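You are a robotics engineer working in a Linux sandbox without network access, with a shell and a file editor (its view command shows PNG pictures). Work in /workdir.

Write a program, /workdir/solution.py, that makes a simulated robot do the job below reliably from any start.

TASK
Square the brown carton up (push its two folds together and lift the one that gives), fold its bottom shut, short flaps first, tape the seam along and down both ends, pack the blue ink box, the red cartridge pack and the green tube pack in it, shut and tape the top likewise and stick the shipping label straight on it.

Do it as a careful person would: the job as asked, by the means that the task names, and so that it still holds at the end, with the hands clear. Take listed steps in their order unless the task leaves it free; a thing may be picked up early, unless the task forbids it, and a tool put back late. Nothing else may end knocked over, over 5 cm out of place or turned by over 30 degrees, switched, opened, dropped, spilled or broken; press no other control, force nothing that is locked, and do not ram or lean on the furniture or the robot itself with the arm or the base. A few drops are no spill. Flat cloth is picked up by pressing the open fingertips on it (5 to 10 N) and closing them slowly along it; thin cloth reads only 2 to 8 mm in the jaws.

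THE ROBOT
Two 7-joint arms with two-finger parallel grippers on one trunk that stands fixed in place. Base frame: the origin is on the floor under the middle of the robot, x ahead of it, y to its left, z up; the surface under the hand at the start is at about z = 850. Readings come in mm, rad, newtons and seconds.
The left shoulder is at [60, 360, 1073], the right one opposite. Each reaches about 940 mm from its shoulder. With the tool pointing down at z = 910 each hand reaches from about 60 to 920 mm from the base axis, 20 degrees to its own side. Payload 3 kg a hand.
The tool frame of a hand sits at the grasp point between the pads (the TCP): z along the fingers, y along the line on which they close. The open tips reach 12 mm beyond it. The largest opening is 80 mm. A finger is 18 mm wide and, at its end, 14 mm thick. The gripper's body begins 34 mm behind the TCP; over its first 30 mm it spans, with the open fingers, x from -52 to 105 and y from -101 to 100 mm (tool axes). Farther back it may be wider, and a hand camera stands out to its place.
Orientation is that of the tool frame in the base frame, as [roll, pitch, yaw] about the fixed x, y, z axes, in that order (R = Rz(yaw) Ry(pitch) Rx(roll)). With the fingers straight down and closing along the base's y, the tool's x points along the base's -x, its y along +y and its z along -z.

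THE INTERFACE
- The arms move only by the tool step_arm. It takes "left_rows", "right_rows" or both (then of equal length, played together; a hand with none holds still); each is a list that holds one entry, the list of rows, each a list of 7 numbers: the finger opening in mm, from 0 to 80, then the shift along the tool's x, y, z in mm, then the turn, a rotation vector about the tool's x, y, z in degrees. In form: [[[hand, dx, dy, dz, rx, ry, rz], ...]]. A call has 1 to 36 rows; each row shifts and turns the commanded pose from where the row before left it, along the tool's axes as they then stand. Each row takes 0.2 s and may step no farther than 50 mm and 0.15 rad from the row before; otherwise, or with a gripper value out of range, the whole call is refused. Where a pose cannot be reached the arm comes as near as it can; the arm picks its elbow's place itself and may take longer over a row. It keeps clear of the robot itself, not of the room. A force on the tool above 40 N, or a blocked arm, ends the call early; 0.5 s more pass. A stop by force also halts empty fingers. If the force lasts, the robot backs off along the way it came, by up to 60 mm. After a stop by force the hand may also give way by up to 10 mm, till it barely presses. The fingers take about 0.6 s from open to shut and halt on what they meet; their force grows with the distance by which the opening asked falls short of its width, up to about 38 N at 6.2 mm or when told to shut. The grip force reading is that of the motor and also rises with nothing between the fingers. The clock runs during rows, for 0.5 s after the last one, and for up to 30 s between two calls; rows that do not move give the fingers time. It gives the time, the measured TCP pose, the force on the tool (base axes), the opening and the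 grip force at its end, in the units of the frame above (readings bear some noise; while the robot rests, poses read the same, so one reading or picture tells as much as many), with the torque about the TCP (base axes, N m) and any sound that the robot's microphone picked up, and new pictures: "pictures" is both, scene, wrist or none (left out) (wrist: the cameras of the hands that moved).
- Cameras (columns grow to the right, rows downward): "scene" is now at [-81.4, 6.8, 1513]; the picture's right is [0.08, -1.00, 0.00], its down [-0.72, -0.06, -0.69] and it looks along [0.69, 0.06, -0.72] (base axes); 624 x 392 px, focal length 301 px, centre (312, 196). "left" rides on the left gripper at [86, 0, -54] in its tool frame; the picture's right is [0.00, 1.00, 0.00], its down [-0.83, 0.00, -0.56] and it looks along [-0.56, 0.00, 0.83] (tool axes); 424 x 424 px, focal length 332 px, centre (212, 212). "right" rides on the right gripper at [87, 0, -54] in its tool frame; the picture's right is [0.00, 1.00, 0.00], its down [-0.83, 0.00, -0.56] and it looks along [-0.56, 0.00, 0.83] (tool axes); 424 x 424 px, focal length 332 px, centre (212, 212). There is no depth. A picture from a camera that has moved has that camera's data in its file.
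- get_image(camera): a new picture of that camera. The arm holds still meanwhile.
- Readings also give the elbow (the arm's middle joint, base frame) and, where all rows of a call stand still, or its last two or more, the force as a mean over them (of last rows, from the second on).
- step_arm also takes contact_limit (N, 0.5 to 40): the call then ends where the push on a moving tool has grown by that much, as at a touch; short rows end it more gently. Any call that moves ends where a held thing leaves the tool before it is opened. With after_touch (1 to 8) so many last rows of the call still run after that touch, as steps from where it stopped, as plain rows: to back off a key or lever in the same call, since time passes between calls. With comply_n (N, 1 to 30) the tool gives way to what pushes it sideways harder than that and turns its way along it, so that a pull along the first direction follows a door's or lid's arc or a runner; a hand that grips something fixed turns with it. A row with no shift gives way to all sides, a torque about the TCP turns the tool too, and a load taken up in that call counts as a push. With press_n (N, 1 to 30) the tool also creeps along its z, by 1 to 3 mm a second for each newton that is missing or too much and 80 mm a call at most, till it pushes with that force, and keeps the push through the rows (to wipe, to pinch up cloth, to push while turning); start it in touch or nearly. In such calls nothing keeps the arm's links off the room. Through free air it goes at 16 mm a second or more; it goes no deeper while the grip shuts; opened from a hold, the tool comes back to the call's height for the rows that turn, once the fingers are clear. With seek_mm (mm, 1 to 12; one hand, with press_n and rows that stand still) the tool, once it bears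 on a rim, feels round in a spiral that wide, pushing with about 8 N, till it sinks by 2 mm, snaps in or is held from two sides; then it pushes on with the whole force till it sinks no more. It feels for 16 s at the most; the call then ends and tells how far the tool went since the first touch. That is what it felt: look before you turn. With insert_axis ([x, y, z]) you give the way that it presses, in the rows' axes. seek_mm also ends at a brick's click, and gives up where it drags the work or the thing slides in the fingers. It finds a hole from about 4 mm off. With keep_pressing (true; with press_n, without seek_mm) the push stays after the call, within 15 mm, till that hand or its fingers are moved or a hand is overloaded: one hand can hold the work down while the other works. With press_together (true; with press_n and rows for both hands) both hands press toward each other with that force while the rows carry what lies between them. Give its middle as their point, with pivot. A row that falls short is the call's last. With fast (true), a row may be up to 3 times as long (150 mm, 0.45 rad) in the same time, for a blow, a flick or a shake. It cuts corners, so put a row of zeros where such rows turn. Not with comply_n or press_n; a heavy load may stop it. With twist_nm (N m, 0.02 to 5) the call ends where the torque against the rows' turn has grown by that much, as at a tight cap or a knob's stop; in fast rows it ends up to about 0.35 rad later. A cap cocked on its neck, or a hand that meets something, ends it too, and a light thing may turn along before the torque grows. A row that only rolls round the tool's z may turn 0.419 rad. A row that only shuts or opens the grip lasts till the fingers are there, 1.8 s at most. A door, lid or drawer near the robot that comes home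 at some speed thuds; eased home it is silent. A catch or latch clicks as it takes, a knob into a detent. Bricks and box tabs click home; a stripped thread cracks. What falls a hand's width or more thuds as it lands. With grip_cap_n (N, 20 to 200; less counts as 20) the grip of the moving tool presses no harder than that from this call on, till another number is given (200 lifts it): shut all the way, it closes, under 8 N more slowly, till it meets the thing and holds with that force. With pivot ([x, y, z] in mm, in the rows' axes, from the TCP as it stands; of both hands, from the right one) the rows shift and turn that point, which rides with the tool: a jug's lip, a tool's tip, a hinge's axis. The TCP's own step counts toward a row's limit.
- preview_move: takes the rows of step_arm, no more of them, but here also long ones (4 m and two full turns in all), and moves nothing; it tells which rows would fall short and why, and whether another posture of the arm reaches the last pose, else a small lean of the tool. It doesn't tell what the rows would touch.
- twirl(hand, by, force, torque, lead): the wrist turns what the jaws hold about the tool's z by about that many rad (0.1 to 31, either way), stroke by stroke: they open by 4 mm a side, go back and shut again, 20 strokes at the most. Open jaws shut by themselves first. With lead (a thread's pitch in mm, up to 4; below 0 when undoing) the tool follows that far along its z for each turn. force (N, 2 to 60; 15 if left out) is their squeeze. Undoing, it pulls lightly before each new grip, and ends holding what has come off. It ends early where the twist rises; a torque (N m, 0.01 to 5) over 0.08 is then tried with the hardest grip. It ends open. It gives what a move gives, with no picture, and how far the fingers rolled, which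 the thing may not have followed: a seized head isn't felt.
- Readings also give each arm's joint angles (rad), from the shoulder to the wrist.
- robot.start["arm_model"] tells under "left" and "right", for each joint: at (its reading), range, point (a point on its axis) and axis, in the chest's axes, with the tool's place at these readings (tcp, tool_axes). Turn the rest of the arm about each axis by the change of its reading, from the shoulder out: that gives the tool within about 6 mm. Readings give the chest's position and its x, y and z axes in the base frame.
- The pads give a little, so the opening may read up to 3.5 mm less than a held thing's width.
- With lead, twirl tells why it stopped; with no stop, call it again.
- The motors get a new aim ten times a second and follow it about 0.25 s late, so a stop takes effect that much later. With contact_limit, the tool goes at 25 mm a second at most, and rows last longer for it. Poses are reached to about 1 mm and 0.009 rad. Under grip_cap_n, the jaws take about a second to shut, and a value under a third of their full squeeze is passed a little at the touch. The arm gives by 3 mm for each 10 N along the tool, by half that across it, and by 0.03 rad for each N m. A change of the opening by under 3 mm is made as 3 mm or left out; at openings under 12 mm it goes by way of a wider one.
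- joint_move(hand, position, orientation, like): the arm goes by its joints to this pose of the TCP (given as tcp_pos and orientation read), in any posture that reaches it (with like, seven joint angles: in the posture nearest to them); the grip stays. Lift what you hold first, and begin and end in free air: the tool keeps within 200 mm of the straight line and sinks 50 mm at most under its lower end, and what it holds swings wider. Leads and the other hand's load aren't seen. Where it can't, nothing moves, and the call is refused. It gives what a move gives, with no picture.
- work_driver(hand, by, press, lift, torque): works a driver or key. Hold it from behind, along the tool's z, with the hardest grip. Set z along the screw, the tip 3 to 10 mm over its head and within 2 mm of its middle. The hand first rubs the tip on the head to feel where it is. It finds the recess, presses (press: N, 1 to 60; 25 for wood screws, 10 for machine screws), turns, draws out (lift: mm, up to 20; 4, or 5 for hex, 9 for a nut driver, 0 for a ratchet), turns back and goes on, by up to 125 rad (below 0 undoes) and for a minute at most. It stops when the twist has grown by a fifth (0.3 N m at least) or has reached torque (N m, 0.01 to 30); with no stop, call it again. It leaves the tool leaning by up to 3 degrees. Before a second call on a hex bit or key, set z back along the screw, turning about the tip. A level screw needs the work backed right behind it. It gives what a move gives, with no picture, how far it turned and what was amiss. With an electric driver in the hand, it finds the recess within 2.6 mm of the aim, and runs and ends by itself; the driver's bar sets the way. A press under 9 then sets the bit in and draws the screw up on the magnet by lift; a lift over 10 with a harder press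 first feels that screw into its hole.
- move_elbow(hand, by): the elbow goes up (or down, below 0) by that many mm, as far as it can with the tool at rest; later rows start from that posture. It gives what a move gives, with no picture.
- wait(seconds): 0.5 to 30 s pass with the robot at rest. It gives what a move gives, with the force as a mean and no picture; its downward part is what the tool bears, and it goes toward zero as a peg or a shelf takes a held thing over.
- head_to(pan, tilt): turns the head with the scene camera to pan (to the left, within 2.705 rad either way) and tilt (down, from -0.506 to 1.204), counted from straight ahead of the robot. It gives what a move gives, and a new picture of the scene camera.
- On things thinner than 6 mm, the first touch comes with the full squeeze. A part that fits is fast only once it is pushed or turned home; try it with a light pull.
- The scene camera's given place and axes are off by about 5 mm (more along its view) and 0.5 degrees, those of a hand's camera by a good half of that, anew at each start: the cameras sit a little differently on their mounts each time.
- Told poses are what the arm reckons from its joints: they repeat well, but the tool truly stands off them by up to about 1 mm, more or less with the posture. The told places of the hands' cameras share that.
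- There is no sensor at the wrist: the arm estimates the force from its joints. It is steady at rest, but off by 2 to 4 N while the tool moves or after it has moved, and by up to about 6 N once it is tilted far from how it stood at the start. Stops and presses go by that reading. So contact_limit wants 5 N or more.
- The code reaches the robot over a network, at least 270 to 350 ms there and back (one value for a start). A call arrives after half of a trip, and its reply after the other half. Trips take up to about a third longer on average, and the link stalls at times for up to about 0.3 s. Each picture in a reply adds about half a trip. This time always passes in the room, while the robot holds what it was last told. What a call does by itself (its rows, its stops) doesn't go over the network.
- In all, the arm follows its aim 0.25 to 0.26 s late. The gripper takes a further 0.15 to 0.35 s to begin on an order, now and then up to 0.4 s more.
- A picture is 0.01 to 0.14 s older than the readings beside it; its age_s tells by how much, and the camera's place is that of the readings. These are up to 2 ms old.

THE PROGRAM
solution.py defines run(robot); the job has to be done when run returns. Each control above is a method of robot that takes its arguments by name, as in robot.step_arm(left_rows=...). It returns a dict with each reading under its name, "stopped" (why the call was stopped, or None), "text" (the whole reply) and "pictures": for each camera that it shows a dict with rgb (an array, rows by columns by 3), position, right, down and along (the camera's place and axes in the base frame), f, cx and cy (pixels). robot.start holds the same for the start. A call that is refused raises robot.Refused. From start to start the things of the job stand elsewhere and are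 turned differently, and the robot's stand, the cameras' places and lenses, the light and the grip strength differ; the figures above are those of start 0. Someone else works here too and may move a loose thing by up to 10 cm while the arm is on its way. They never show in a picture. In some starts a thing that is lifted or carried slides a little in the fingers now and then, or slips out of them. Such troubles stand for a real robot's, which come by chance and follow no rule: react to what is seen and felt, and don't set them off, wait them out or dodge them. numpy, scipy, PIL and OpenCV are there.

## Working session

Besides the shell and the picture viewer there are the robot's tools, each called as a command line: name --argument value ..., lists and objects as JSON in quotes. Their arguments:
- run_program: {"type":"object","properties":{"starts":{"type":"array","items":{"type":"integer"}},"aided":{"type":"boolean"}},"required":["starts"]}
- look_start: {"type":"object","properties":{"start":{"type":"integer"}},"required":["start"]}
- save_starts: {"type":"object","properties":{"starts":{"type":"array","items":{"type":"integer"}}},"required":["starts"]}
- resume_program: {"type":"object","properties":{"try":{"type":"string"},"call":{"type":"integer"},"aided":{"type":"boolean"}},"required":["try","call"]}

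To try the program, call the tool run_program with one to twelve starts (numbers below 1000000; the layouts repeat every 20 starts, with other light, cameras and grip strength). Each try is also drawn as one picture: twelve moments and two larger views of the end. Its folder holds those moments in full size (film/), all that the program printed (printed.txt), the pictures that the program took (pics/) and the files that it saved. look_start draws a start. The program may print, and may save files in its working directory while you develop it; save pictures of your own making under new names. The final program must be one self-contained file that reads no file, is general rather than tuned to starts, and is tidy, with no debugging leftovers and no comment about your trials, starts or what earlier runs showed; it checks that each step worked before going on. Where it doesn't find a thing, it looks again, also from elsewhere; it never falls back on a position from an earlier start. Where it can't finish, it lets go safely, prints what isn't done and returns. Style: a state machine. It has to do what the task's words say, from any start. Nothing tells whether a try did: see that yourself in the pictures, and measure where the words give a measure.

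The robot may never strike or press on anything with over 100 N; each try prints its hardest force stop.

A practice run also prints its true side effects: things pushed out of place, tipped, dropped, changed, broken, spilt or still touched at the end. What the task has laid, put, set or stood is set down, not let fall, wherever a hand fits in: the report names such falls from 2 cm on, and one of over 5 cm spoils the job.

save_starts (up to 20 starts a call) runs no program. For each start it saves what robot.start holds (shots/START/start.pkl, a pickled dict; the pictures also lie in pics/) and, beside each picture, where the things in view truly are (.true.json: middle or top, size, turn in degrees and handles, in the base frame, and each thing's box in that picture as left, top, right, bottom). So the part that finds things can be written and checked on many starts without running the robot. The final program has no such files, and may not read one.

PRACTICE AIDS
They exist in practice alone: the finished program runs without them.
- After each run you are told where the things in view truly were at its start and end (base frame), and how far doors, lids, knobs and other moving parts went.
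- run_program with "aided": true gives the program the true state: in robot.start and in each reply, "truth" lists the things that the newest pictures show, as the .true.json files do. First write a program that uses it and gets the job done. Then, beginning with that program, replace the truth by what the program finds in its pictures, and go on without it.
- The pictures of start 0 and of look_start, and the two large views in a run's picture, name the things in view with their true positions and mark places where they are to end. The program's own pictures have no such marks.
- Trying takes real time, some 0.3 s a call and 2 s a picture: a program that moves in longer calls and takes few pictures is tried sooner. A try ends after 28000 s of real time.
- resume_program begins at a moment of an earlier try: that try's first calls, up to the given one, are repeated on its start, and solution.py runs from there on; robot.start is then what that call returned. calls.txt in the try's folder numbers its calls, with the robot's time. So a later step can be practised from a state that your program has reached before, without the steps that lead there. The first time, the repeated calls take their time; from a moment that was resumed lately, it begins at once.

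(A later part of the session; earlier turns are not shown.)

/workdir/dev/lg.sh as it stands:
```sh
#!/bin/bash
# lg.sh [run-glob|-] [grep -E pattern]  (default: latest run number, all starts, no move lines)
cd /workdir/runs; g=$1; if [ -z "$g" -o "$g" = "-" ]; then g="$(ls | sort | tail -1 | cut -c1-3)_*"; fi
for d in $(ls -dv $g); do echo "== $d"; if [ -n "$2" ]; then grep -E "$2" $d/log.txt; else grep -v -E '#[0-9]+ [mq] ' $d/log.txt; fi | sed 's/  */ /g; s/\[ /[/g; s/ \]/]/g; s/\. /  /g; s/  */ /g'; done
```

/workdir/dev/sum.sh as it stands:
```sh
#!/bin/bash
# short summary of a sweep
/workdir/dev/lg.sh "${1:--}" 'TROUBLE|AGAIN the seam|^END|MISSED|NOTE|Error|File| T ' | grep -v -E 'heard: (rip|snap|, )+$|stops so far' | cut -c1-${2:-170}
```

run_program --starts '[58,40,44,45,41,46]' --aided true

```text
start 58: the program ran to its end; ended at 970 s after 397 calls; force stops 0; side effects: none; picture: runs/078_start58/film.png
truly, at the start (base frame, mm): brown carton middle [467.0, 3.0, 852.0], turned -107.0 degrees; blue ink box middle [388.0, 279.0, 872.0], turned -93.0 degrees; brown carton inside top [422.0, 17.0, 928.0], turned -107.0 degrees; red cartridge pack middle [558.0, 190.0, 867.0], turned 5.0 degrees; green tube pack middle [664.0, 303.0, 863.0], turned 66.0 degrees; shipping label middle [571.0, -568.0, 925.0], turned -100.0 degrees; brown carton back top flap middle [511.0, -167.0, 861.0], turned to 0.0 degrees (shut 90.0, open 0.0); brown carton back wall middle [423.0, -140.0, 861.0], turned to 178.0 degrees (shut 90.0, open 0.0); brown carton front top flap middle [555.0, -24.0, 852.0], turned to 0.0 degrees (shut 90.0, open 0.0); brown carton left top flap middle [561.0, 11.0, 858.0], turned to 0.0 degrees (shut 90.0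, open 0.0); brown carton left wall middle [477.0, 36.0, 858.0], turned to 2.0 degrees (shut 90.0, open 0.0); brown carton back bottom flap middle [336.0, -114.0, 861.0], turned to 0.0 degrees (shut 90.0, open 0.0); red tape gun middle [593.0, -380.0, 879.0], turned -13.0 degrees; brown carton front bottom flap middle [380.0, 30.0, 852.0], turned to 0.0 degrees (shut 90.0, open 0.0); brown carton left bottom flap middle [394.0, 62.0, 858.0], turned to 0.0 degrees (shut 90.0, open 0.0); carton leaflet middle [845.0, -17.0, 983.0], turned -95.0 degrees
truly, at the end (base frame, mm): brown carton middle [514.0, 148.0, 905.0], turned -3.0 degrees; shipping label middle [504.0, 45.0, 960.0], turned -91.0 degrees; red tape gun middle [594.0, -379.0, 879.0], turned -12.0 degrees; label feeder middle [597.0, -573.0, 887.0], turned -100.0 degrees; brown carton front top flap middle [512.0, 110.0, 958.0], turned to 90.1 degrees (shut 90.0, open 0.0); brown carton left top flap middle [437.0, 75.0, 954.0], turned to 89.8 degrees (shut 90.0, open 0.0)
truly, parts that move: brown carton back top flap turns from 90 (shut) to 0 (open) degrees: 0 at the start, -70.2 to 90.3 on the way, 90 at the end; brown carton back wall turns from 90 (shut) to 0 (open) degrees: 178 at the start, 52.9 to 178 on the way, 90.2 at the end; brown carton front top flap turns from 90 (shut) to 0 (open) degrees: 0 at the start, -71.7 to 90.3 on the way, 90.1 at the end; brown carton left top flap turns from 90 (shut) to 0 (open) degrees: 0 at the start, -2.9 to 101.4 on the way, 89.8 at the end; brown carton left wall turns from 90 (shut) to 0 (open) degrees: 2 at the start, 2 to 127.1 on the way, 89.8 at the end; brown carton back bottom flap turns from 90 (shut) to 0 (open) degrees: 0 at the start,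 0 to 90.3 on the way, 90 at the end; brown carton front bottom flap turns from 90 (shut) to 0 (open) degrees: 0 at the start, 0 to 90.3 on the way, 90 at the end; brown carton left bottom flap turns from 90 (shut) to 0 (open) degrees: 0 at the start, 0 to 90 on the way, 89.7 at the end
Could not yet stick the label on: joint_move was refused: it found no way there; nothing moved.
The job is done.

start 40: the program ran to its end; ended at 598 s after 208 calls; force stops 0; side effects: ord gun on the floor; picture: runs/078_start40/film.png
truly, at the start (base frame, mm): brown carton middle [608.0, 75.0, 852.0], turned -49.0 degrees; blue ink box middle [320.0, 234.0, 872.0], turned 150.0 degrees; brown carton inside top [573.0, 44.0, 928.0], turned -49.0 degrees; red cartridge pack middle [424.0, 131.0, 867.0], turned 59.0 degrees; green tube pack middle [477.0, 273.0, 863.0], turned -42.0 degrees; shipping label middle [925.0, -390.0, 925.0], turned -16.0 degrees; brown carton back bottom flap middle [639.0, -98.0, 861.0], turned to 0.0 degrees (shut 90.0, open 0.0); brown carton back wall middle [708.0, -37.0, 861.0], turned to 178.0 degrees (shut 90.0, open 0.0); brown carton front bottom flap middle [540.0, 15.0, 852.0], turned to 0.0 degrees (shut 90.0, open 0.0); brown carton left bottom flap middle [520.0, 44.0, 858.0], turned to 0.0 degrees (shut 90.0, open 0.0); brown carton left top flap middle [651.0, 159.0, 858.0], turned to 0.0 degrees (shut 90.0, open 0.0); red tape gun middle [837.0, -170.0, 879.0], turned 54.0 degrees; brown carton left wall middle [585.0, 102.0, 858.0], turned to 2.0 degrees (shut 90.0, open 0.0); brown carton back top flap middle [776.0, 23.0, 861.0], turned to 0.0 degrees (shut 90.0, open 0.0); brown carton front top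 flap middle [677.0, 136.0, 852.0], turned to 0.0 degrees (shut 90.0, open 0.0)
truly, at the end (base frame, mm): brown carton middle [564.0, 87.0, 979.0], turned 173.0 degrees; blue ink box middle [320.0, 234.0, 872.0], turned 150.0 degrees; brown carton inside top [555.0, 11.0, 1026.0], turned 173.0 degrees; red cartridge pack middle [406.0, 147.0, 867.0], turned 72.0 degrees; green tube pack middle [474.0, 289.0, 863.0], turned -37.0 degrees; shipping label middle [925.0, -390.0, 925.0], turned -16.0 degrees; brown carton front bottom flap middle [561.0, 58.0, 1056.0], turned to 51.4 degrees (shut 90.0, open 0.0); brown carton back bottom flap middle [548.0, -35.0, 1056.0], turned to 51.6 degrees (shut 90.0, open 0.0); brown carton back wall middle [545.0, -65.0, 979.0], turned to 90.3 degrees (shut 90.0, open 0.0); brown carton right bottom flap middle [481.0, 20.0, 1030.0], turned to 87.3 degrees (shut 90.0, open 0.0)
truly, parts that move: brown carton back bottom flap turns from 90 (shut) to 0 (open) degrees: 0 at the start, 0 to 90.3 on the way, 51.6 at the end; brown carton back wall turns from 90 (shut) to 0 (open) degrees: 178 at the start, 53.3 to 178 on the way, 90.3 at the end; brown carton front bottom flap turns from 90 (shut) to 0 (open) degrees: 0 at the start, 0 to 90 on the way, 51.4 at the end; brown carton left bottom flap turns from 90 (shut) to 0 (open) degrees: 0 at the start, 0 to 90 on the way, 87.2 at the end; brown carton left top flap turns from 90 (shut) to 0 (open) degrees: 0 at the start, 0 to 0 on the way, -0 at the end; brown carton left wall turns from 90 (shut) to 0 (open) degrees: 2 at the start, 2 to 126.7 on the way, 89.7 at the end; brown carton back top flap turns from 90 (shut) to 0 (open) degrees: 0 at the start, -0.1 to 1.6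 on the way, 0.8 at the end; brown carton front top flap turns from 90 (shut) to 0 (open) degrees: 0 at the start, -0.3 to 1 on the way, 1 at the end
Could not yet shut and tape its bottom: dropped.
Could not yet shut and tape its bottom: the tape gun's handle is not in the fingers.
Could not yet shut and tape its bottom: the tape gun's handle is not in the fingers.
Could not yet shut and tape its bottom: the tape gun's handle is not in the fingers.
Could not yet shut and tape its bottom: the tape gun's handle is not in the fingers.
Could not yet shut and tape its bottom: the tape gun's handle is not in the fingers.
Could not yet shut and tape its bottom: the seam is not taped.
Not done: shut and tape its bottom, pack the blue ink box, pack the red cartridge pack, pack the green tube pack, shut and tape its top, stick the label on, put the tape gun back.

start 44: the program ran to its end; ended at 1019 s after 408 calls; force stops 0; side effects: ord gun on the floor; picture: runs/078_start44/film.png
truly, at the start (base frame, mm): brown carton middle [562.0, 28.0, 852.0], turned -38.0 degrees; blue ink box middle [341.0, 117.0, 872.0], turned -22.0 degrees; brown carton inside top [533.0, -9.0, 928.0], turned -38.0 degrees; red cartridge pack middle [451.0, 256.0, 867.0], turned -59.0 degrees; green tube pack middle [631.0, 236.0, 863.0], turned 105.0 degrees; shipping label middle [956.0, -352.0, 925.0], turned -58.0 degrees; brown carton back bottom flap middle [623.0, -137.0, 861.0], turned to 0.0 degrees (shut 90.0, open 0.0); brown carton front bottom flap middle [505.0, -44.0, 852.0], turned to 0.0 degrees (shut 90.0, open 0.0); brown carton left bottom flap middle [480.0, -19.0, 858.0], turned to 0.0 degrees (shut 90.0, open 0.0); brown carton back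 wall middle [680.0, -65.0, 861.0], turned to 178.0 degrees (shut 90.0, open 0.0); brown carton left top flap middle [589.0, 118.0, 858.0], turned to 0.0 degrees (shut 90.0, open 0.0); brown carton left wall middle [534.0, 50.0, 858.0], turned to 2.0 degrees (shut 90.0, open 0.0); brown carton front top flap middle [619.0, 100.0, 852.0], turned to 0.0 degrees (shut 90.0, open 0.0); brown carton back top flap middle [736.0, 7.0, 861.0], turned to 0.0 degrees (shut 90.0, open 0.0); carton leaflet middle [940.0, 198.0, 983.0], turned -45.0 degrees
truly, at the end (base frame, mm): brown carton middle [586.0, 68.0, 905.0], turned -9.0 degrees; blue ink box middle [648.0, -21.0, 879.0], turned -99.0 degrees; green tube pack middle [575.0, -11.0, 900.0], turned 81.0 degrees; shipping label middle [956.0, -352.0, 925.0], turned -58.0 degrees
truly, parts that move: brown carton back bottom flap turns from 90 (shut) to 0 (open) degrees: 0 at the start, 0 to 90.3 on the way, 90 at the end; brown carton front bottom flap turns from 90 (shut) to 0 (open) degrees: 0 at the start, 0 to 90.1 on the way, 90 at the end; brown carton left bottom flap turns from 90 (shut) to 0 (open) degrees: 0 at the start, 0 to 90 on the way, 89.7 at the end; brown carton back wall turns from 90 (shut) to 0 (open) degrees: 178 at the start, 53.4 to 178 on the way, 90.7 at the end; brown carton left top flap turns from 90 (shut) to 0 (open) degrees: 0 at the start, -2.3 to 102 on the way, 87.6 at the end; brown carton left wall turns from 90 (shut) to 0 (open) degrees: 2 at the start, 2 to 126.6 on the way, 89.3 at the end; brown carton front top flap turns from 90 (shut) to 0 (open) degrees: 0 at the start, -69.8 to 90.3 on the way, 51.7 at the end; brown carton back top flap turns from 90 (shut) to 0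 (open) degrees: 0 at the start, -70.7 to 90.3 on the way, 51.8 at the end
Could not yet shut and tape its top: dropped.
Could not yet shut and tape its top: the tape gun's handle is not in the fingers.
Could not yet shut and tape its top: the tape gun's handle is not in the fingers.
Could not yet shut and tape its top: the tape gun's handle is not in the fingers.
Could not yet shut and tape its top: the tape gun's handle is not in the fingers.
Could not yet shut and tape its top: the tape gun's handle is not in the fingers.
Could not yet shut and tape its top: the seam is not taped.
Not done: shut and tape its top, stick the label on, put the tape gun back.

start 45: the program ran to its end; ended at 911 s after 370 calls; force stops 0; side effects: none; picture: runs/078_start45/film.png
truly, at the start (base frame, mm): brown carton middle [561.0, 35.0, 852.0], turned -77.0 degrees; blue ink box middle [512.0, 299.0, 872.0], turned 72.0 degrees; brown carton inside top [515.0, 24.0, 928.0], turned -77.0 degrees; red cartridge pack middle [706.0, 225.0, 867.0], turned 116.0 degrees; green tube pack middle [599.0, 319.0, 863.0], turned -93.0 degrees; shipping label middle [588.0, -520.0, 925.0], turned -116.0 degrees; brown carton back wall middle [595.0, -112.0, 861.0], turned to 178.0 degrees (shut 90.0, open 0.0); brown carton back bottom flap middle [506.0, -132.0, 861.0], turned to 0.0 degrees (shut 90.0, open 0.0); brown carton back top flap middle [684.0, -91.0, 861.0], turned to 0.0 degrees (shut 90.0, open 0.0); red tape gun middle [547.0, -330.0, 879.0], turned 17.0 degrees; brown carton front bottom flap middle [472.0, 14.0, 852.0], turned to 0.0 degrees (shut 90.0, open 0.0); brown carton left wall middle [553.0, 69.0, 858.0], turned to 2.0 degrees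 (shut 90.0, open 0.0); brown carton left bottom flap middle [468.0, 49.0, 858.0], turned to 0.0 degrees (shut 90.0, open 0.0); brown carton front top flap middle [650.0, 55.0, 852.0], turned to 0.0 degrees (shut 90.0, open 0.0); brown carton left top flap middle [639.0, 88.0, 858.0], turned to 0.0 degrees (shut 90.0, open 0.0); carton leaflet middle [919.0, -92.0, 983.0], turned -89.0 degrees
truly, at the end (base frame, mm): brown carton middle [584.0, 75.0, 905.0], turned -11.0 degrees; shipping label middle [560.0, -25.0, 960.0], turned -101.0 degrees; red tape gun middle [548.0, -329.0, 879.0], turned 18.0 degrees; label feeder middle [611.0, -531.0, 887.0], turned -116.0 degrees
truly, parts that move: brown carton back wall turns from 90 (shut) to 0 (open) degrees: 178 at the start, 52.7 to 178 on the way, 89.4 at the end; brown carton back bottom flap turns from 90 (shut) to 0 (open) degrees: 0 at the start, 0 to 90.3 on the way, 90 at the end; brown carton back top flap turns from 90 (shut) to 0 (open) degrees: 0 at the start, -70.5 to 90.3 on the way, 90.1 at the end; brown carton front bottom flap turns from 90 (shut) to 0 (open) degrees: 0 at the start, 0 to 90.2 on the way, 90 at the end; brown carton left wall turns from 90 (shut) to 0 (open) degrees: 2 at the start, 2 to 127.3 on the way, 90.6 at the end; brown carton left bottom flap turns from 90 (shut) to 0 (open) degrees: 0 at the start, 0 to 90 on the way, 89.7 at the end; brown carton front top flap turns from 90 (shut) to 0 (open) degrees: 0 at the start, -70.4 to 90.3 on the way, 90.1 at the end; brown carton left top flap turns from 90 (shut) to 0 (open) degrees: 0 at the start, -3.4 to 102.7 on the way, 89.8 at the end
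Could not yet shut and tape its top: dropped.
The job is done.

start 41: the program ran to its end; ended at 1511 s after 611 calls; force stops 0; side effects: none; picture: runs/078_start41/film.png
truly, at the start (base frame, mm): brown carton middle [550.0, 25.0, 852.0], turned -90.0 degrees; blue ink box middle [444.0, 206.0, 872.0], turned -87.0 degrees; brown carton inside top [503.0, 25.0, 928.0], turned -90.0 degrees; red cartridge pack middle [683.0, 176.0, 867.0], turned 10.0 degrees; green tube pack middle [662.0, 341.0, 863.0], turned 179.0 degrees; shipping label middle [575.0, -490.0, 925.0], turned -90.0 degrees; brown carton back top flap middle [641.0, -125.0, 861.0], turned to 0.0 degrees (shut 90.0, open 0.0); brown carton back wall middle [550.0, -125.0, 861.0], turned to 178.0 degrees (shut 90.0, open 0.0); brown carton left top flap middle [637.0, 60.0, 858.0], turned to 0.0 degrees (shut 90.0, open 0.0); brown carton left wall middle [550.0, 60.0, 858.0], turned to 2.0 degrees (shut 90.0, open 0.0); brown carton left bottom flap middle [463.0, 60.0, 858.0], turned to 0.0 degrees (shut 90.0, open 0.0); brown carton back bottom flap middle [459.0, -125.0, 861.0], turned to 0.0 degrees (shut 90.0, open 0.0); brown carton front top flap middle [641.0, 25.0, 852.0], turned to 0.0 degrees (shut 90.0, open 0.0); red tape gun middle [569.0, -351.0, 879.0], turned 10.0 degrees; brown carton front bottom flap middle [459.0, 25.0, 852.0], turned to 0.0 degrees (shut 90.0, open 0.0); carton leaflet middle [919.0, -20.0, 983.0], turned -90.0 degrees
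truly, at the end (base frame, mm): brown carton middle [582.0, 86.0, 905.0], turned -7.0 degrees; shipping label middle [568.0, -16.0, 960.0], turned -98.0 degrees; label feeder middle [601.0, -490.0, 887.0], turned -90.0 degrees; red tape gun middle [570.0, -346.0, 879.0], turned 14.0 degrees
truly, parts that move: brown carton back top flap turns from 90 (shut) to 0 (open) degrees: 0 at the start, -70.7 to 90.3 on the way, 89.8 at the end; brown carton back wall turns from 90 (shut) to 0 (open) degrees: 178 at the start, 53.2 to 178 on the way, 89.1 at the end; brown carton left top flap turns from 90 (shut) to 0 (open) degrees: 0 at the start, -3.4 to 101.2 on the way, 89.7 at the end; brown carton left wall turns from 90 (shut) to 0 (open) degrees: 2 at the start, 2 to 126.8 on the way, 90.9 at the end; brown carton left bottom flap turns from 90 (shut) to 0 (open) degrees: 0 at the start, 0 to 90 on the way, 89.7 at the end; brown carton back bottom flap turns from 90 (shut) to 0 (open) degrees: 0 at the start, 0 to 90.3 on the way, 90 at the end; brown carton front top flap turns from 90 (shut) to 0 (open) degrees: 0 at the start, -70.3 to 90.3 on the way, 90 at the end; brown carton front bottom flap turns from 90 (shut) to 0 (open) degrees: 0 at the start, 0 to 90.3 on the way, 90 at the end
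Could not yet shut and tape its bottom: dropped.
Could not yet shut and tape its top: the seam is not taped.
Could not yet shut and tape its top: the seam is not taped.
The job is done.

start 46: the program ran to its end; ended at 1076 s after 451 calls; force stops 0; side effects: none; picture: runs/078_start46/film.png
truly, at the start (base frame, mm): brown carton middle [536.0, -13.0, 852.0], turned -81.0 degrees; blue ink box middle [422.0, 240.0, 872.0], turned -62.0 degrees; brown carton inside top [489.0, -20.0, 928.0], turned -81.0 degrees; red cartridge pack middle [542.0, 350.0, 867.0], turned 86.0 degrees; green tube pack middle [742.0, 349.0, 863.0], turned 116.0 degrees; shipping label middle [609.0, -518.0, 925.0], turned -91.0 degrees; red tape gun middle [578.0, -366.0, 879.0], turned -3.0 degrees; brown carton back wall middle [559.0, -161.0, 861.0], turned to 178.0 degrees (shut 90.0, open 0.0); brown carton back top flap middle [649.0, -147.0, 861.0], turned to 0.0 degrees (shut 90.0, open 0.0); brown carton back bottom flap middle [469.0, -175.0, 861.0], turned to 0.0 degrees (shut 90.0, open 0.0); brown carton front top flap middle [626.0, 1.0, 852.0], turned to 0.0 degrees (shut 90.0, open 0.0); label feeder middle [635.0, -518.0, 887.0], turned -91.0 degrees; brown carton front bottom flap middle [446.0, -27.0, 852.0], turned to 0.0 degrees (shut 90.0, open 0.0); brown carton left wall middle [531.0, 22.0, 858.0], turned to 2.0 degrees (shut 90.0, open 0.0); brown carton left top flap middle [617.0, 35.0, 858.0], turned to 0.0 degrees (shut 90.0, open 0.0); brown carton left bottom flap middle [444.0, 8.0, 858.0], turned to 0.0 degrees (shut 90.0, open 0.0)
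truly, at the end (base frame, mm): brown carton middle [552.0, 115.0, 905.0], turned -8.0 degrees; shipping label middle [534.0, 15.0, 960.0], turned -98.0 degrees; label feeder middle [635.0, -518.0, 887.0], turned -91.0 degrees; red tape gun middle [689.0, -379.0, 879.0], turned -1.0 degrees; brown carton front top flap middle [547.0, 77.0, 958.0], turned to 90.1 degrees (shut 90.0, open 0.0)
truly, parts that move: brown carton back wall turns from 90 (shut) to 0 (open) degrees: 178 at the start, 53.3 to 178 on the way, 88.9 at the end; brown carton back top flap turns from 90 (shut) to 0 (open) degrees: 0 at the start, -71.3 to 90.3 on the way, 90 at the end; brown carton back bottom flap turns from 90 (shut) to 0 (open) degrees: 0 at the start, 0 to 90.3 on the way, 90 at the end; brown carton front top flap turns from 90 (shut) to 0 (open) degrees: 0 at the start, -69.8 to 90.3 on the way, 90.1 at the end; brown carton front bottom flap turns from 90 (shut) to 0 (open) degrees: 0 at the start, 0 to 90.2 on the way, 90 at the end; brown carton left wall turns from 90 (shut) to 0 (open) degrees: 2 at the start, 2 to 126.7 on the way, 91.1 at the end; brown carton left top flap turns from 90 (shut) to 0 (open) degrees: 0 at the start, -2.6 to 101.1 on the way, 89.8 at the end; brown carton left bottom flap turns from 90 (shut) to 0 (open) degrees: 0 at the start, 0 to 90 on the way, 89.7 at the end
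Could not yet pack the red cartridge pack: stopped in row 5 (left hand): the held thing left the tool; the commanded pose is now the measured one.
Could not yet shut and tape its top: dropped.
Could not yet shut and tape its top: the seam is not taped.
Could not yet stick the label on: joint_move was refused: it found no way there; nothing moved.
The job is done.
```

```bash
cd /workdir; dev/sum.sh - 150 | grep -v -E 'NOTE (gun|slid|opened|cut)|changed by as much'
```

```text
== 078_start40
NOTE layout 0 (0, 'take_gun', 2, 0.6)
 #84 T heard: thud
 #85 T heard: thud, thud
NOTE dropped 2 0.6 0.0 85
TROUBLE take_gun dropped
 NOTE tumbled 104 [503.1 -432.9 915.] [-0.2 1 0.] [-0.2 -0 -1.] [[760.0, -254.0, 979.0]]
 NOTE grip [0 1 0.] [510 -474.3 916.8] [-0.2 -0 -1.] -114 0 0
TROUBLE fetch_gun the tape gun's handle is not in the fingers
 NOTE tumbled 125 [491.7 -440.7 911.9] [-0.1 1 0.1] [-0.3 0 -1.] [[760.0, -254.0, 979.0]]
 NOTE grip [0 1 0.] [495.3 -482.6 911.6] [-0.3 0 -1.] -116 1 0
TROUBLE fetch_gun the tape gun's handle is not in the fingers
 NOTE tumbled 146 [501.7 -436.5 912.4] [-0.1 1 0.] [-0.3 -0 -1.] [[760.0, -254.0, 979.0]]
 NOTE grip [0 1 0.] [507.9 -478.1 913.6] [-0.3 -0 -1.] -114 1 0
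TROUBLE fetch_gun the tape gun's handle is not in the fingers
 NOTE tumbled 167 [506.3 -432.6 912.5] [-0.2 1 0.] [-0.2 -0 -1.] [[760.0, -254.0, 979.0]]
 NOTE grip [0 1 0.] [513.3 -474.1 914.1] [-0.2 -0 -1.] -114 0 0
TROUBLE fetch_gun the tape gun's handle is not in the fingers
 NOTE tumbled 188 [512.3 -430.4 910.2] [-0.2 1 0.] [-0.2 -0 -1.] [[760.0, -254.0, 979.0]]
 NOTE grip [0 1 0.] [521.1 -471.5 910.6] [-0.2 -0 -1.] -111 0 0
TROUBLE fetch_gun the tape gun's handle is not in the fingers
AGAIN the seam is not taped
END #208 t598
== 078_start41
NOTE layout 1 (0, 'return_gun', 2, 0.3)
 NOTE heard [118 -44][118 -14][98 10.5][-114 -17][-114 -44] 13 0
 #116 T heard: thud
NOTE dropped 2 0.3 0.0 117
TROUBLE return_gun dropped
 NOTE tumbled 137 [391.4 -245.2 891.1] [0.8 -0.6 -0.1] [0.1 -0 1.] [[391.0, -241.0, 879.0]]
 NOTE heard [118 -44][118 -14][98 13.5][-108 -17][-108 -44] 12 1
AGAIN the seam is not taped
 NOTE heard [118 -44][118 -14][98 12.][-114 -17][-108 -44] 14 1
AGAIN the seam is not taped
 NOTE heard [118 -44][118 -14][98 13.5][-120 -17][-114 -44] 13 0
END #611 t1511
== 078_start44
NOTE layout 4 (1, 'take_gun', 3, 0.6)
 NOTE heard [118 -44][118 -14][98 12.][-120 -17][-120 -44] 13 0
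 #274 T heard: thud, thud
NOTE dropped 3 0.6 0.0 275
TROUBLE take_gun dropped
 NOTE tumbled 296 [666.2 -502.7 1006.] [-0.8 0.6 0.3] [-0.4 -0.1 -0.9] [[469.0, -227.0, 1185.0]]
 NOTE grip [0 -1 0.] [699.5 -525.8 996.8] [-0.1 -0.2 -1.] 114 1 0
TROUBLE fetch_gun the tape gun's handle is not in the fingers
 NOTE tumbled 319 [692.8 -536.6 1193.4] [-0.7 0.7 -0.] [-0.5 -0.6 -0.6] [[469.0, -227.0, 1185.0]]
 NOTE grip [0 0 1.] [721.4 -567.2 1196.9] [0.5 0.4 -0.8] 117 38 0
TROUBLE fetch_gun the tape gun's handle is not in the fingers
 NOTE tumbled 341 [679.2 -499.4 1012.] [-0.9 0.5 0.2] [-0.3 -0.1 -0.9] [[469.0, -227.0, 1185.0]]
 NOTE grip [0 -1 0.] [715.2 -519.2 1005.6] [-0.1 -0.3 -1.] 118 1 0
TROUBLE fetch_gun the tape gun's handle is not in the fingers
 NOTE tumbled 364 [693.9 -538.7 1189.7] [-0.7 0.7 -0.] [-0.5 -0.5 -0.7] [[469.0, -227.0, 1185.0]]
 NOTE grip [0 0 1.] [722.4 -569.4 1192.9] [0.5 0.4 -0.7] 118 51 0
TROUBLE fetch_gun the tape gun's handle is not in the fingers
 NOTE tumbled 386 [676.4 -498.6 997.5] [-0.8 0.5 0.3] [-0.3 0 -0.9] [[469.0, -227.0, 1185.0]]
 NOTE grip [0 -1 0.] [711 -519.5 987.9] [-0.1 -0.1 -1.] 117 0 0
TROUBLE fetch_gun the tape gun's handle is not in the fingers
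AGAIN the seam is not taped
END #408 t1019
== 078_start45
NOTE layout 5 (1, 'return_gun', 1, 0.5)
 NOTE heard [118 -44][118 -14][98 10.5][-120 -17][-120 -44] 13 0
 NOTE heard [118 -44][118 -14][98 7.5][-114 -17][-114 -44] 13 0
 #288 T heard: thud
NOTE dropped 1 0.5 0.0 289
TROUBLE return_gun dropped
 NOTE tumbled 310 [362.6 -313.8 893.6] [0.7 0.7 -0.1] [0.1 0.1 1.] [[362.0, -315.0, 879.0]]
END #370 t910
== 078_start46
NOTE layout 6 (1, 'tape', 1, 0.5)
 NOTE heard [118 -44][118 -14][98 10.5][-120 -17][-120 -44] 13 0
 #184 T stopped in row 5 (left hand): the held thing left the tool; the commanded pose is now the measured one
TROUBLE take_pack stopped in row 5 (left hand): the held thing left the tool; the commanded pose is now the measured one
NOTE dropped 1 0.5 29.7 280
TROUBLE tape dropped
AGAIN the seam is not taped
 NOTE heard [118 -44][118 -14][98 10.5][-120 -17][-120 -44] 13 0
TROUBLE stick_label joint_move was refused: it found no way there; nothing moved
END #448 t1076
== 078_start58
NOTE layout 18 None
 NOTE heard [118 -44][118 -14][98 9.][-120 -17][-120 -44] 13 0
 NOTE heard [118 -44][118 -14][98 10.5][-120 -17][-120 -44] 13 0
TROUBLE stick_label joint_move was refused: it found no way there; nothing moved
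END #394 t970
```

```bash
cd /workdir; for s in 58 46; do sed -n '/^PEEL_LABEL/,/^PRESS_LABEL/p' runs/078_start$s/log.txt | grep -E 'label grip|^[A-Z]| q r| m r' | cut -c1-150 | sed 's/  */ /g' | awk '/label grip|STICK|TROUB|RECOV/{print; c=4; if(prev2)print "  before:" prev2 prev; next} c>0{print; c--} {prev2=prev; prev=$0}' | head -32; done
```

```text
 label grip (0, 1) [0.27, -0.28, -0.57, 2.5, 2.28, -0.01, -0.89] [0.85, -0.18, 0.08, 2.2, -0.89, 0.84, -3.2]
  before: #354 m r[ 556.5 -573.8 1055.6] F[ 0.1 -0.4 0.9] g80.0 #354 q r[-0.22, -0.0, -0.19, 2.11, -0.0, 1.04, 0.0]
 #356 m r[ 557.2 -573.6 1129.8] F[-1.1 -2.3 -0.5] g80.0
 #356 q r[-0.22, -0.06, -0.18, 1.98, -0.01, 1.22, 0.01]
 #357 m r[ 497.1 -554.6 1029.2] F[-0.5 -1.7 0.2] g80.0
 #357 q r[0.19, -0.26, -0.49, 2.51, 2.25, 0.0, -0.84]
STICK_LABEL #363 t881
  before: #362 m r[ 556.3 -565.2 1069.7] F[-1.4 -2.3 -1.1] g0.4 #362 q r[0.16, -0.18, -0.39, 2.44, 1.63, 0.0, -0.14]
TROUBLE stick_label joint_move was refused: it found no way there; nothing moved
  before: #362 m r[ 556.3 -565.2 1069.7] F[-1.4 -2.3 -1.1] g0.4 #362 q r[0.16, -0.18, -0.39, 2.44, 1.63, 0.0, -0.14]
AGAIN joint_move was refused: it found no way there; nothing moved
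RECOVER #364 t881
  before: #362 q r[0.16, -0.18, -0.39, 2.44, 1.63, 0.0, -0.14]AGAIN joint_move was refused: it found no way there; nothing moved
 #366 m r[ 556.3 -565.6 1150.3] F[-1.6 -1.7 -1.1] g0.4
 #366 q r[-0.23, -0.34, -0.08, 2.53, 0.79, 0.13, 0.68]
 #367 m r[ 420.4 -429.8 1199.8] F[ 1.3 -2.4 0.7] g0.4
 #367 q r[-0.17, -0.61, -0.01, 2.32, -0.01, 1.43, -0.18]
STICK_LABEL #369 t890
  before: #367 m r[ 420.4 -429.8 1199.8] F[ 1.3 -2.4 0.7] g0.4 #367 q r[-0.17, -0.61, -0.01, 2.32, -0.01, 1.43, -0.18]
 #370 m r[ 452.6 50.4 1162.1] F[-0.2 -2.8 -0.2] g0.4
 #370 q r[0.78, -0.18, 0.16, 2.2, -0.87, 0.84, -3.21]
 #372 m r[ 473.6 47.9 1092.8] F[-1.3 -1.7 0. ] g0.4
 #372 q r[0.74, -0.08, 0.14, 2.25, -1.01, 0.71, -3.07]
 label grip (0, 1) [0.47, -0.25, -0.67, 2.49, 2.02, 0.03, -0.68] [0.82, -0.17, 0.05, 2.19, -0.89, 0.86, -3.19]
  before: #408 m r[ 620. -513.2 1056. ] F[ 0.9 0.2 -0.5] g79.9 #408 q r[-0.08, 0.12, -0.2, 1.96, 0.02, 1.07, -0.02]
 #410 m r[ 620. -512.7 1130.3] F[ 0. 0.7 -2.1] g79.9
 #410 q r[-0.08, 0.07, -0.2, 1.83, 0.01, 1.25, -0.01]
 #411 m r[ 532.8 -516.4 1029. ] F[ 1.2 2.3 -1.2] g79.9
 #411 q r[0.46, -0.25, -0.66, 2.49, 2.04, 0.03, -0.69]
STICK_LABEL #417 t988
  before: #416 m r[ 593.3 -518.2 1069.3] F[ 0. 1.3 -2.1] g0.2 #416 q r[0.37, -0.14, -0.52, 2.4, 1.56, 0.05, -0.13]
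TROUBLE stick_label joint_move was refused: it found no way there; nothing moved
  before: #416 m r[ 593.3 -518.2 1069.3] F[ 0. 1.3 -2.1] g0.2 #416 q r[0.37, -0.14, -0.52, 2.4, 1.56, 0.05, -0.13]
AGAIN joint_move was refused: it found no way there; nothing moved
RECOVER #418 t988
  before: #416 q r[0.37, -0.14, -0.52, 2.4, 1.56, 0.05, -0.13]AGAIN joint_move was refused: it found no way there; nothing moved
 #420 m r[ 594. -518.2 1149.3] F[ 0.8 2. -1.7] g0.2
 #420 q r[0.04, -0.29, -0.26, 2.47, 0.77, 0.14, 0.63]
 #421 m r[ 420. -430. 1200.6] F[ 1.6 -0.7 -2.1] g0.2
 #421 q r[-0.18, -0.61, -0.0, 2.32, -0.0, 1.43, -0.19]
STICK_LABEL #423 t997
  before: #421 m r[ 420. -430. 1200.6] F[ 1.6 -0.7 -2.1] g0.2 #421 q r[-0.18, -0.61, -0.0, 2.32, -0.0, 1.43, -0.19]
 #424 m r[ 482. 21.7 1162.7] F[ 0.5 1.8 -0.5] g0.2
 #424 q r[0.75, -0.17, 0.11, 2.2, -0.88, 0.85, -3.2]
 #426 m r[ 502.1 19. 1092. ] F[-0.3 1.3 -1. ] g0.2
 #426 q r[0.71, -0.06, 0.1, 2.23, -1.02, 0.74, -3.05]
```

```bash
cd /workdir && awk '/^TAPE/{n++} n==2&&/^RETURN/{exit} n==2' runs/078_start41/log.txt | grep -v ' q ' | sed 's/  */ /g' | cut -c1-90; grep 'NOTE gun\|NOTE slid' runs/078_start41/log.txt | sed 's/  */ /g'
```

```text
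TAPE #316 t804
 #317 m r[ 775.8 -21. 1165.4] F[ 3.2 -1.7 -0.2] g22.0
 #318 m r[ 794.1 -23.5 1075.9] F[ 4. -1. -2.] g22.0
 #319 m r[ 787. -22.9 1075.3] F[ 3.5 -1.7 -1.7] g22.0
 #320 T heard: rip
 #320 m r[ 775.9 -22.2 1070.4] F[ 9.3 -1.6 -1.7] g22.7
 #321 m r[ 787.2 -23.1 1076.2] F[ 1.7 -0.2 -2.2] g22.0
 #322 m r[ 787. -23.3 1105. ] F[ 3.3 -0.8 -3.8] g22.0
 #323 T heard: rip
 #323 m r[ 775.8 -21.9 1100.6] F[ 9.1 -2.4 -1.5] g22.7
 #324 m r[ 720.7 -14.5 1150.8] F[ 3.4 -1.3 -1.3] g22.0
 #325 m r[ 720.2 -14.3 1149.4] F[ 3.7 -0.8 -1.3] g22.0
 #326 m r[ 720.1 -14.2 1147.8] F[ 3.7 -0.9 -0.6] g22.0
 #327 m r[ 720. -14.3 1146.2] F[ 3.5 -1.4 -0.6] g22.0
 #328 m r[ 720.4 -14.2 1145. ] F[ 3.3 -1.3 0.2] g22.0
 #329 T heard: rip
 #329 m r[ 720.3 -14.2 1144.5] F[ 3.8 -1.3 3.7] g22.0
 #330 T heard: rip, rip
 #330 m r[ 625.1 -1.9 1147.2] F[ 6.1 -0.8 6.5] g22.0
 #331 m l[489.8 21.5 997.4] F[ 0. 0.7 -1.7] g49.7
 #332 m l[565.7 72.6 987.7] F[ 1.3 0.8 -0.8] g49.7
 #333 m l[565.1 72.2 973.6] F[-1.9 0.7 11.5] g79.9
 #334 T heard: rip, rip, rip
 #334 m r[ 468.9 18.7 1147.7] F[5.5 0.3 5.4] g22.0
 #335 T heard: rip, rip, rip
 #335 m r[ 326.4 36.6 1117.7] F[ 4.4 0.1 -1.5] g22.0
 #336 m r[ 308.5 39.4 1095.5] F[ 3.6 0.1 -0.7] g22.0
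 #337 m r[ 310.9 39.7 1079.7] F[ 1.9 -0.3 1.2] g22.0
 #338 m r[ 322.9 38.1 1074.2] F[-1.2 -0.4 -3. ] g22.0
 #339 m r[ 328.7 36.6 1074. ] F[-1.6 0.8 -2. ] g22.7
 #340 T heard: rip
 #340 m r[ 335.1 36.4 1073.9] F[-2.8 0.5 -1.8] g23.8
 #341 m r[ 311. 38.9 1073.3] F[ 3.3 -0.4 -1.8] g23.8
 #342 m r[ 310.5 39.1 1052.3] F[ 1.8 0.4 -1. ] g23.8
 #343 m r[ 323.3 37.4 1047.4] F[ 2.2 0.5 -2.3] g23.8
 #344 m r[ 329.1 36.7 1046.9] F[ 4.2 -0.6 -2.2] g23.8
 #345 T heard: snap, rip
 #345 m r[ 335.2 36.2 1047.1] F[ 1.8 -0.2 -2.8] g23.8
 NOTE heard [118 -44][118 -14][98. 13.5][-108 -17][-108 -44] 12 1
 #346 T heard: snap
 #346 m r[ 354.7 33.7 1062.8] F[ 0.3 0.4 -4. ] g23.8
 NOTE cut -46 heard: snap
 #347 m r[ 318.5 38.6 1063.4] F[ 4.8 -3.1 -1.3] g23.8
 #348 m r[ 404.5 27. 1199.3] F[ 2.5 -1.8 -3.1] g22.0
 NOTE gun 24.2 [57.4 3.6 0.2] [ 0. 0. -2.]
 NOTE gun 24.0 [57.7 2.8 0.4] [0. 0. 3.6]
 NOTE slid -1 0.91
 NOTE gun 23.8 [55.1 3.7 -0.1] [0. 0. 1.4]
 NOTE gun 24.1 [57.2 3.2 0.2] [ 0. 0. -1.9]
 NOTE gun 24.0 [56.7 3.2 -0.2] [0.1 0. 7.3]
 NOTE slid 0 0.9
 NOTE gun 23.9 [53.1 3.8 -0.5] [ 0. 0. -1.3]
 NOTE gun 23.5 [56.9 2.9 0.3] [ 0. 0. -4.2]
 NOTE gun 24.1 [56.6 2.4 0.1] [0.1 0. 5.1]
 NOTE slid 0 0.91
 NOTE gun 23.6 [53.3 3.2 0.4] [ 0. 0. -0.3]
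 NOTE gun 23.6 [56.5 2.6 0.1] [ 0. 0. -4.3]
 NOTE gun 24.3 [57. 2.9 0.1] [0.1 0. 5.4]
 NOTE slid 0 0.91
 NOTE gun 24.5 [53.9 3.5 -0. ] [ 0. 0. -0.4]
```

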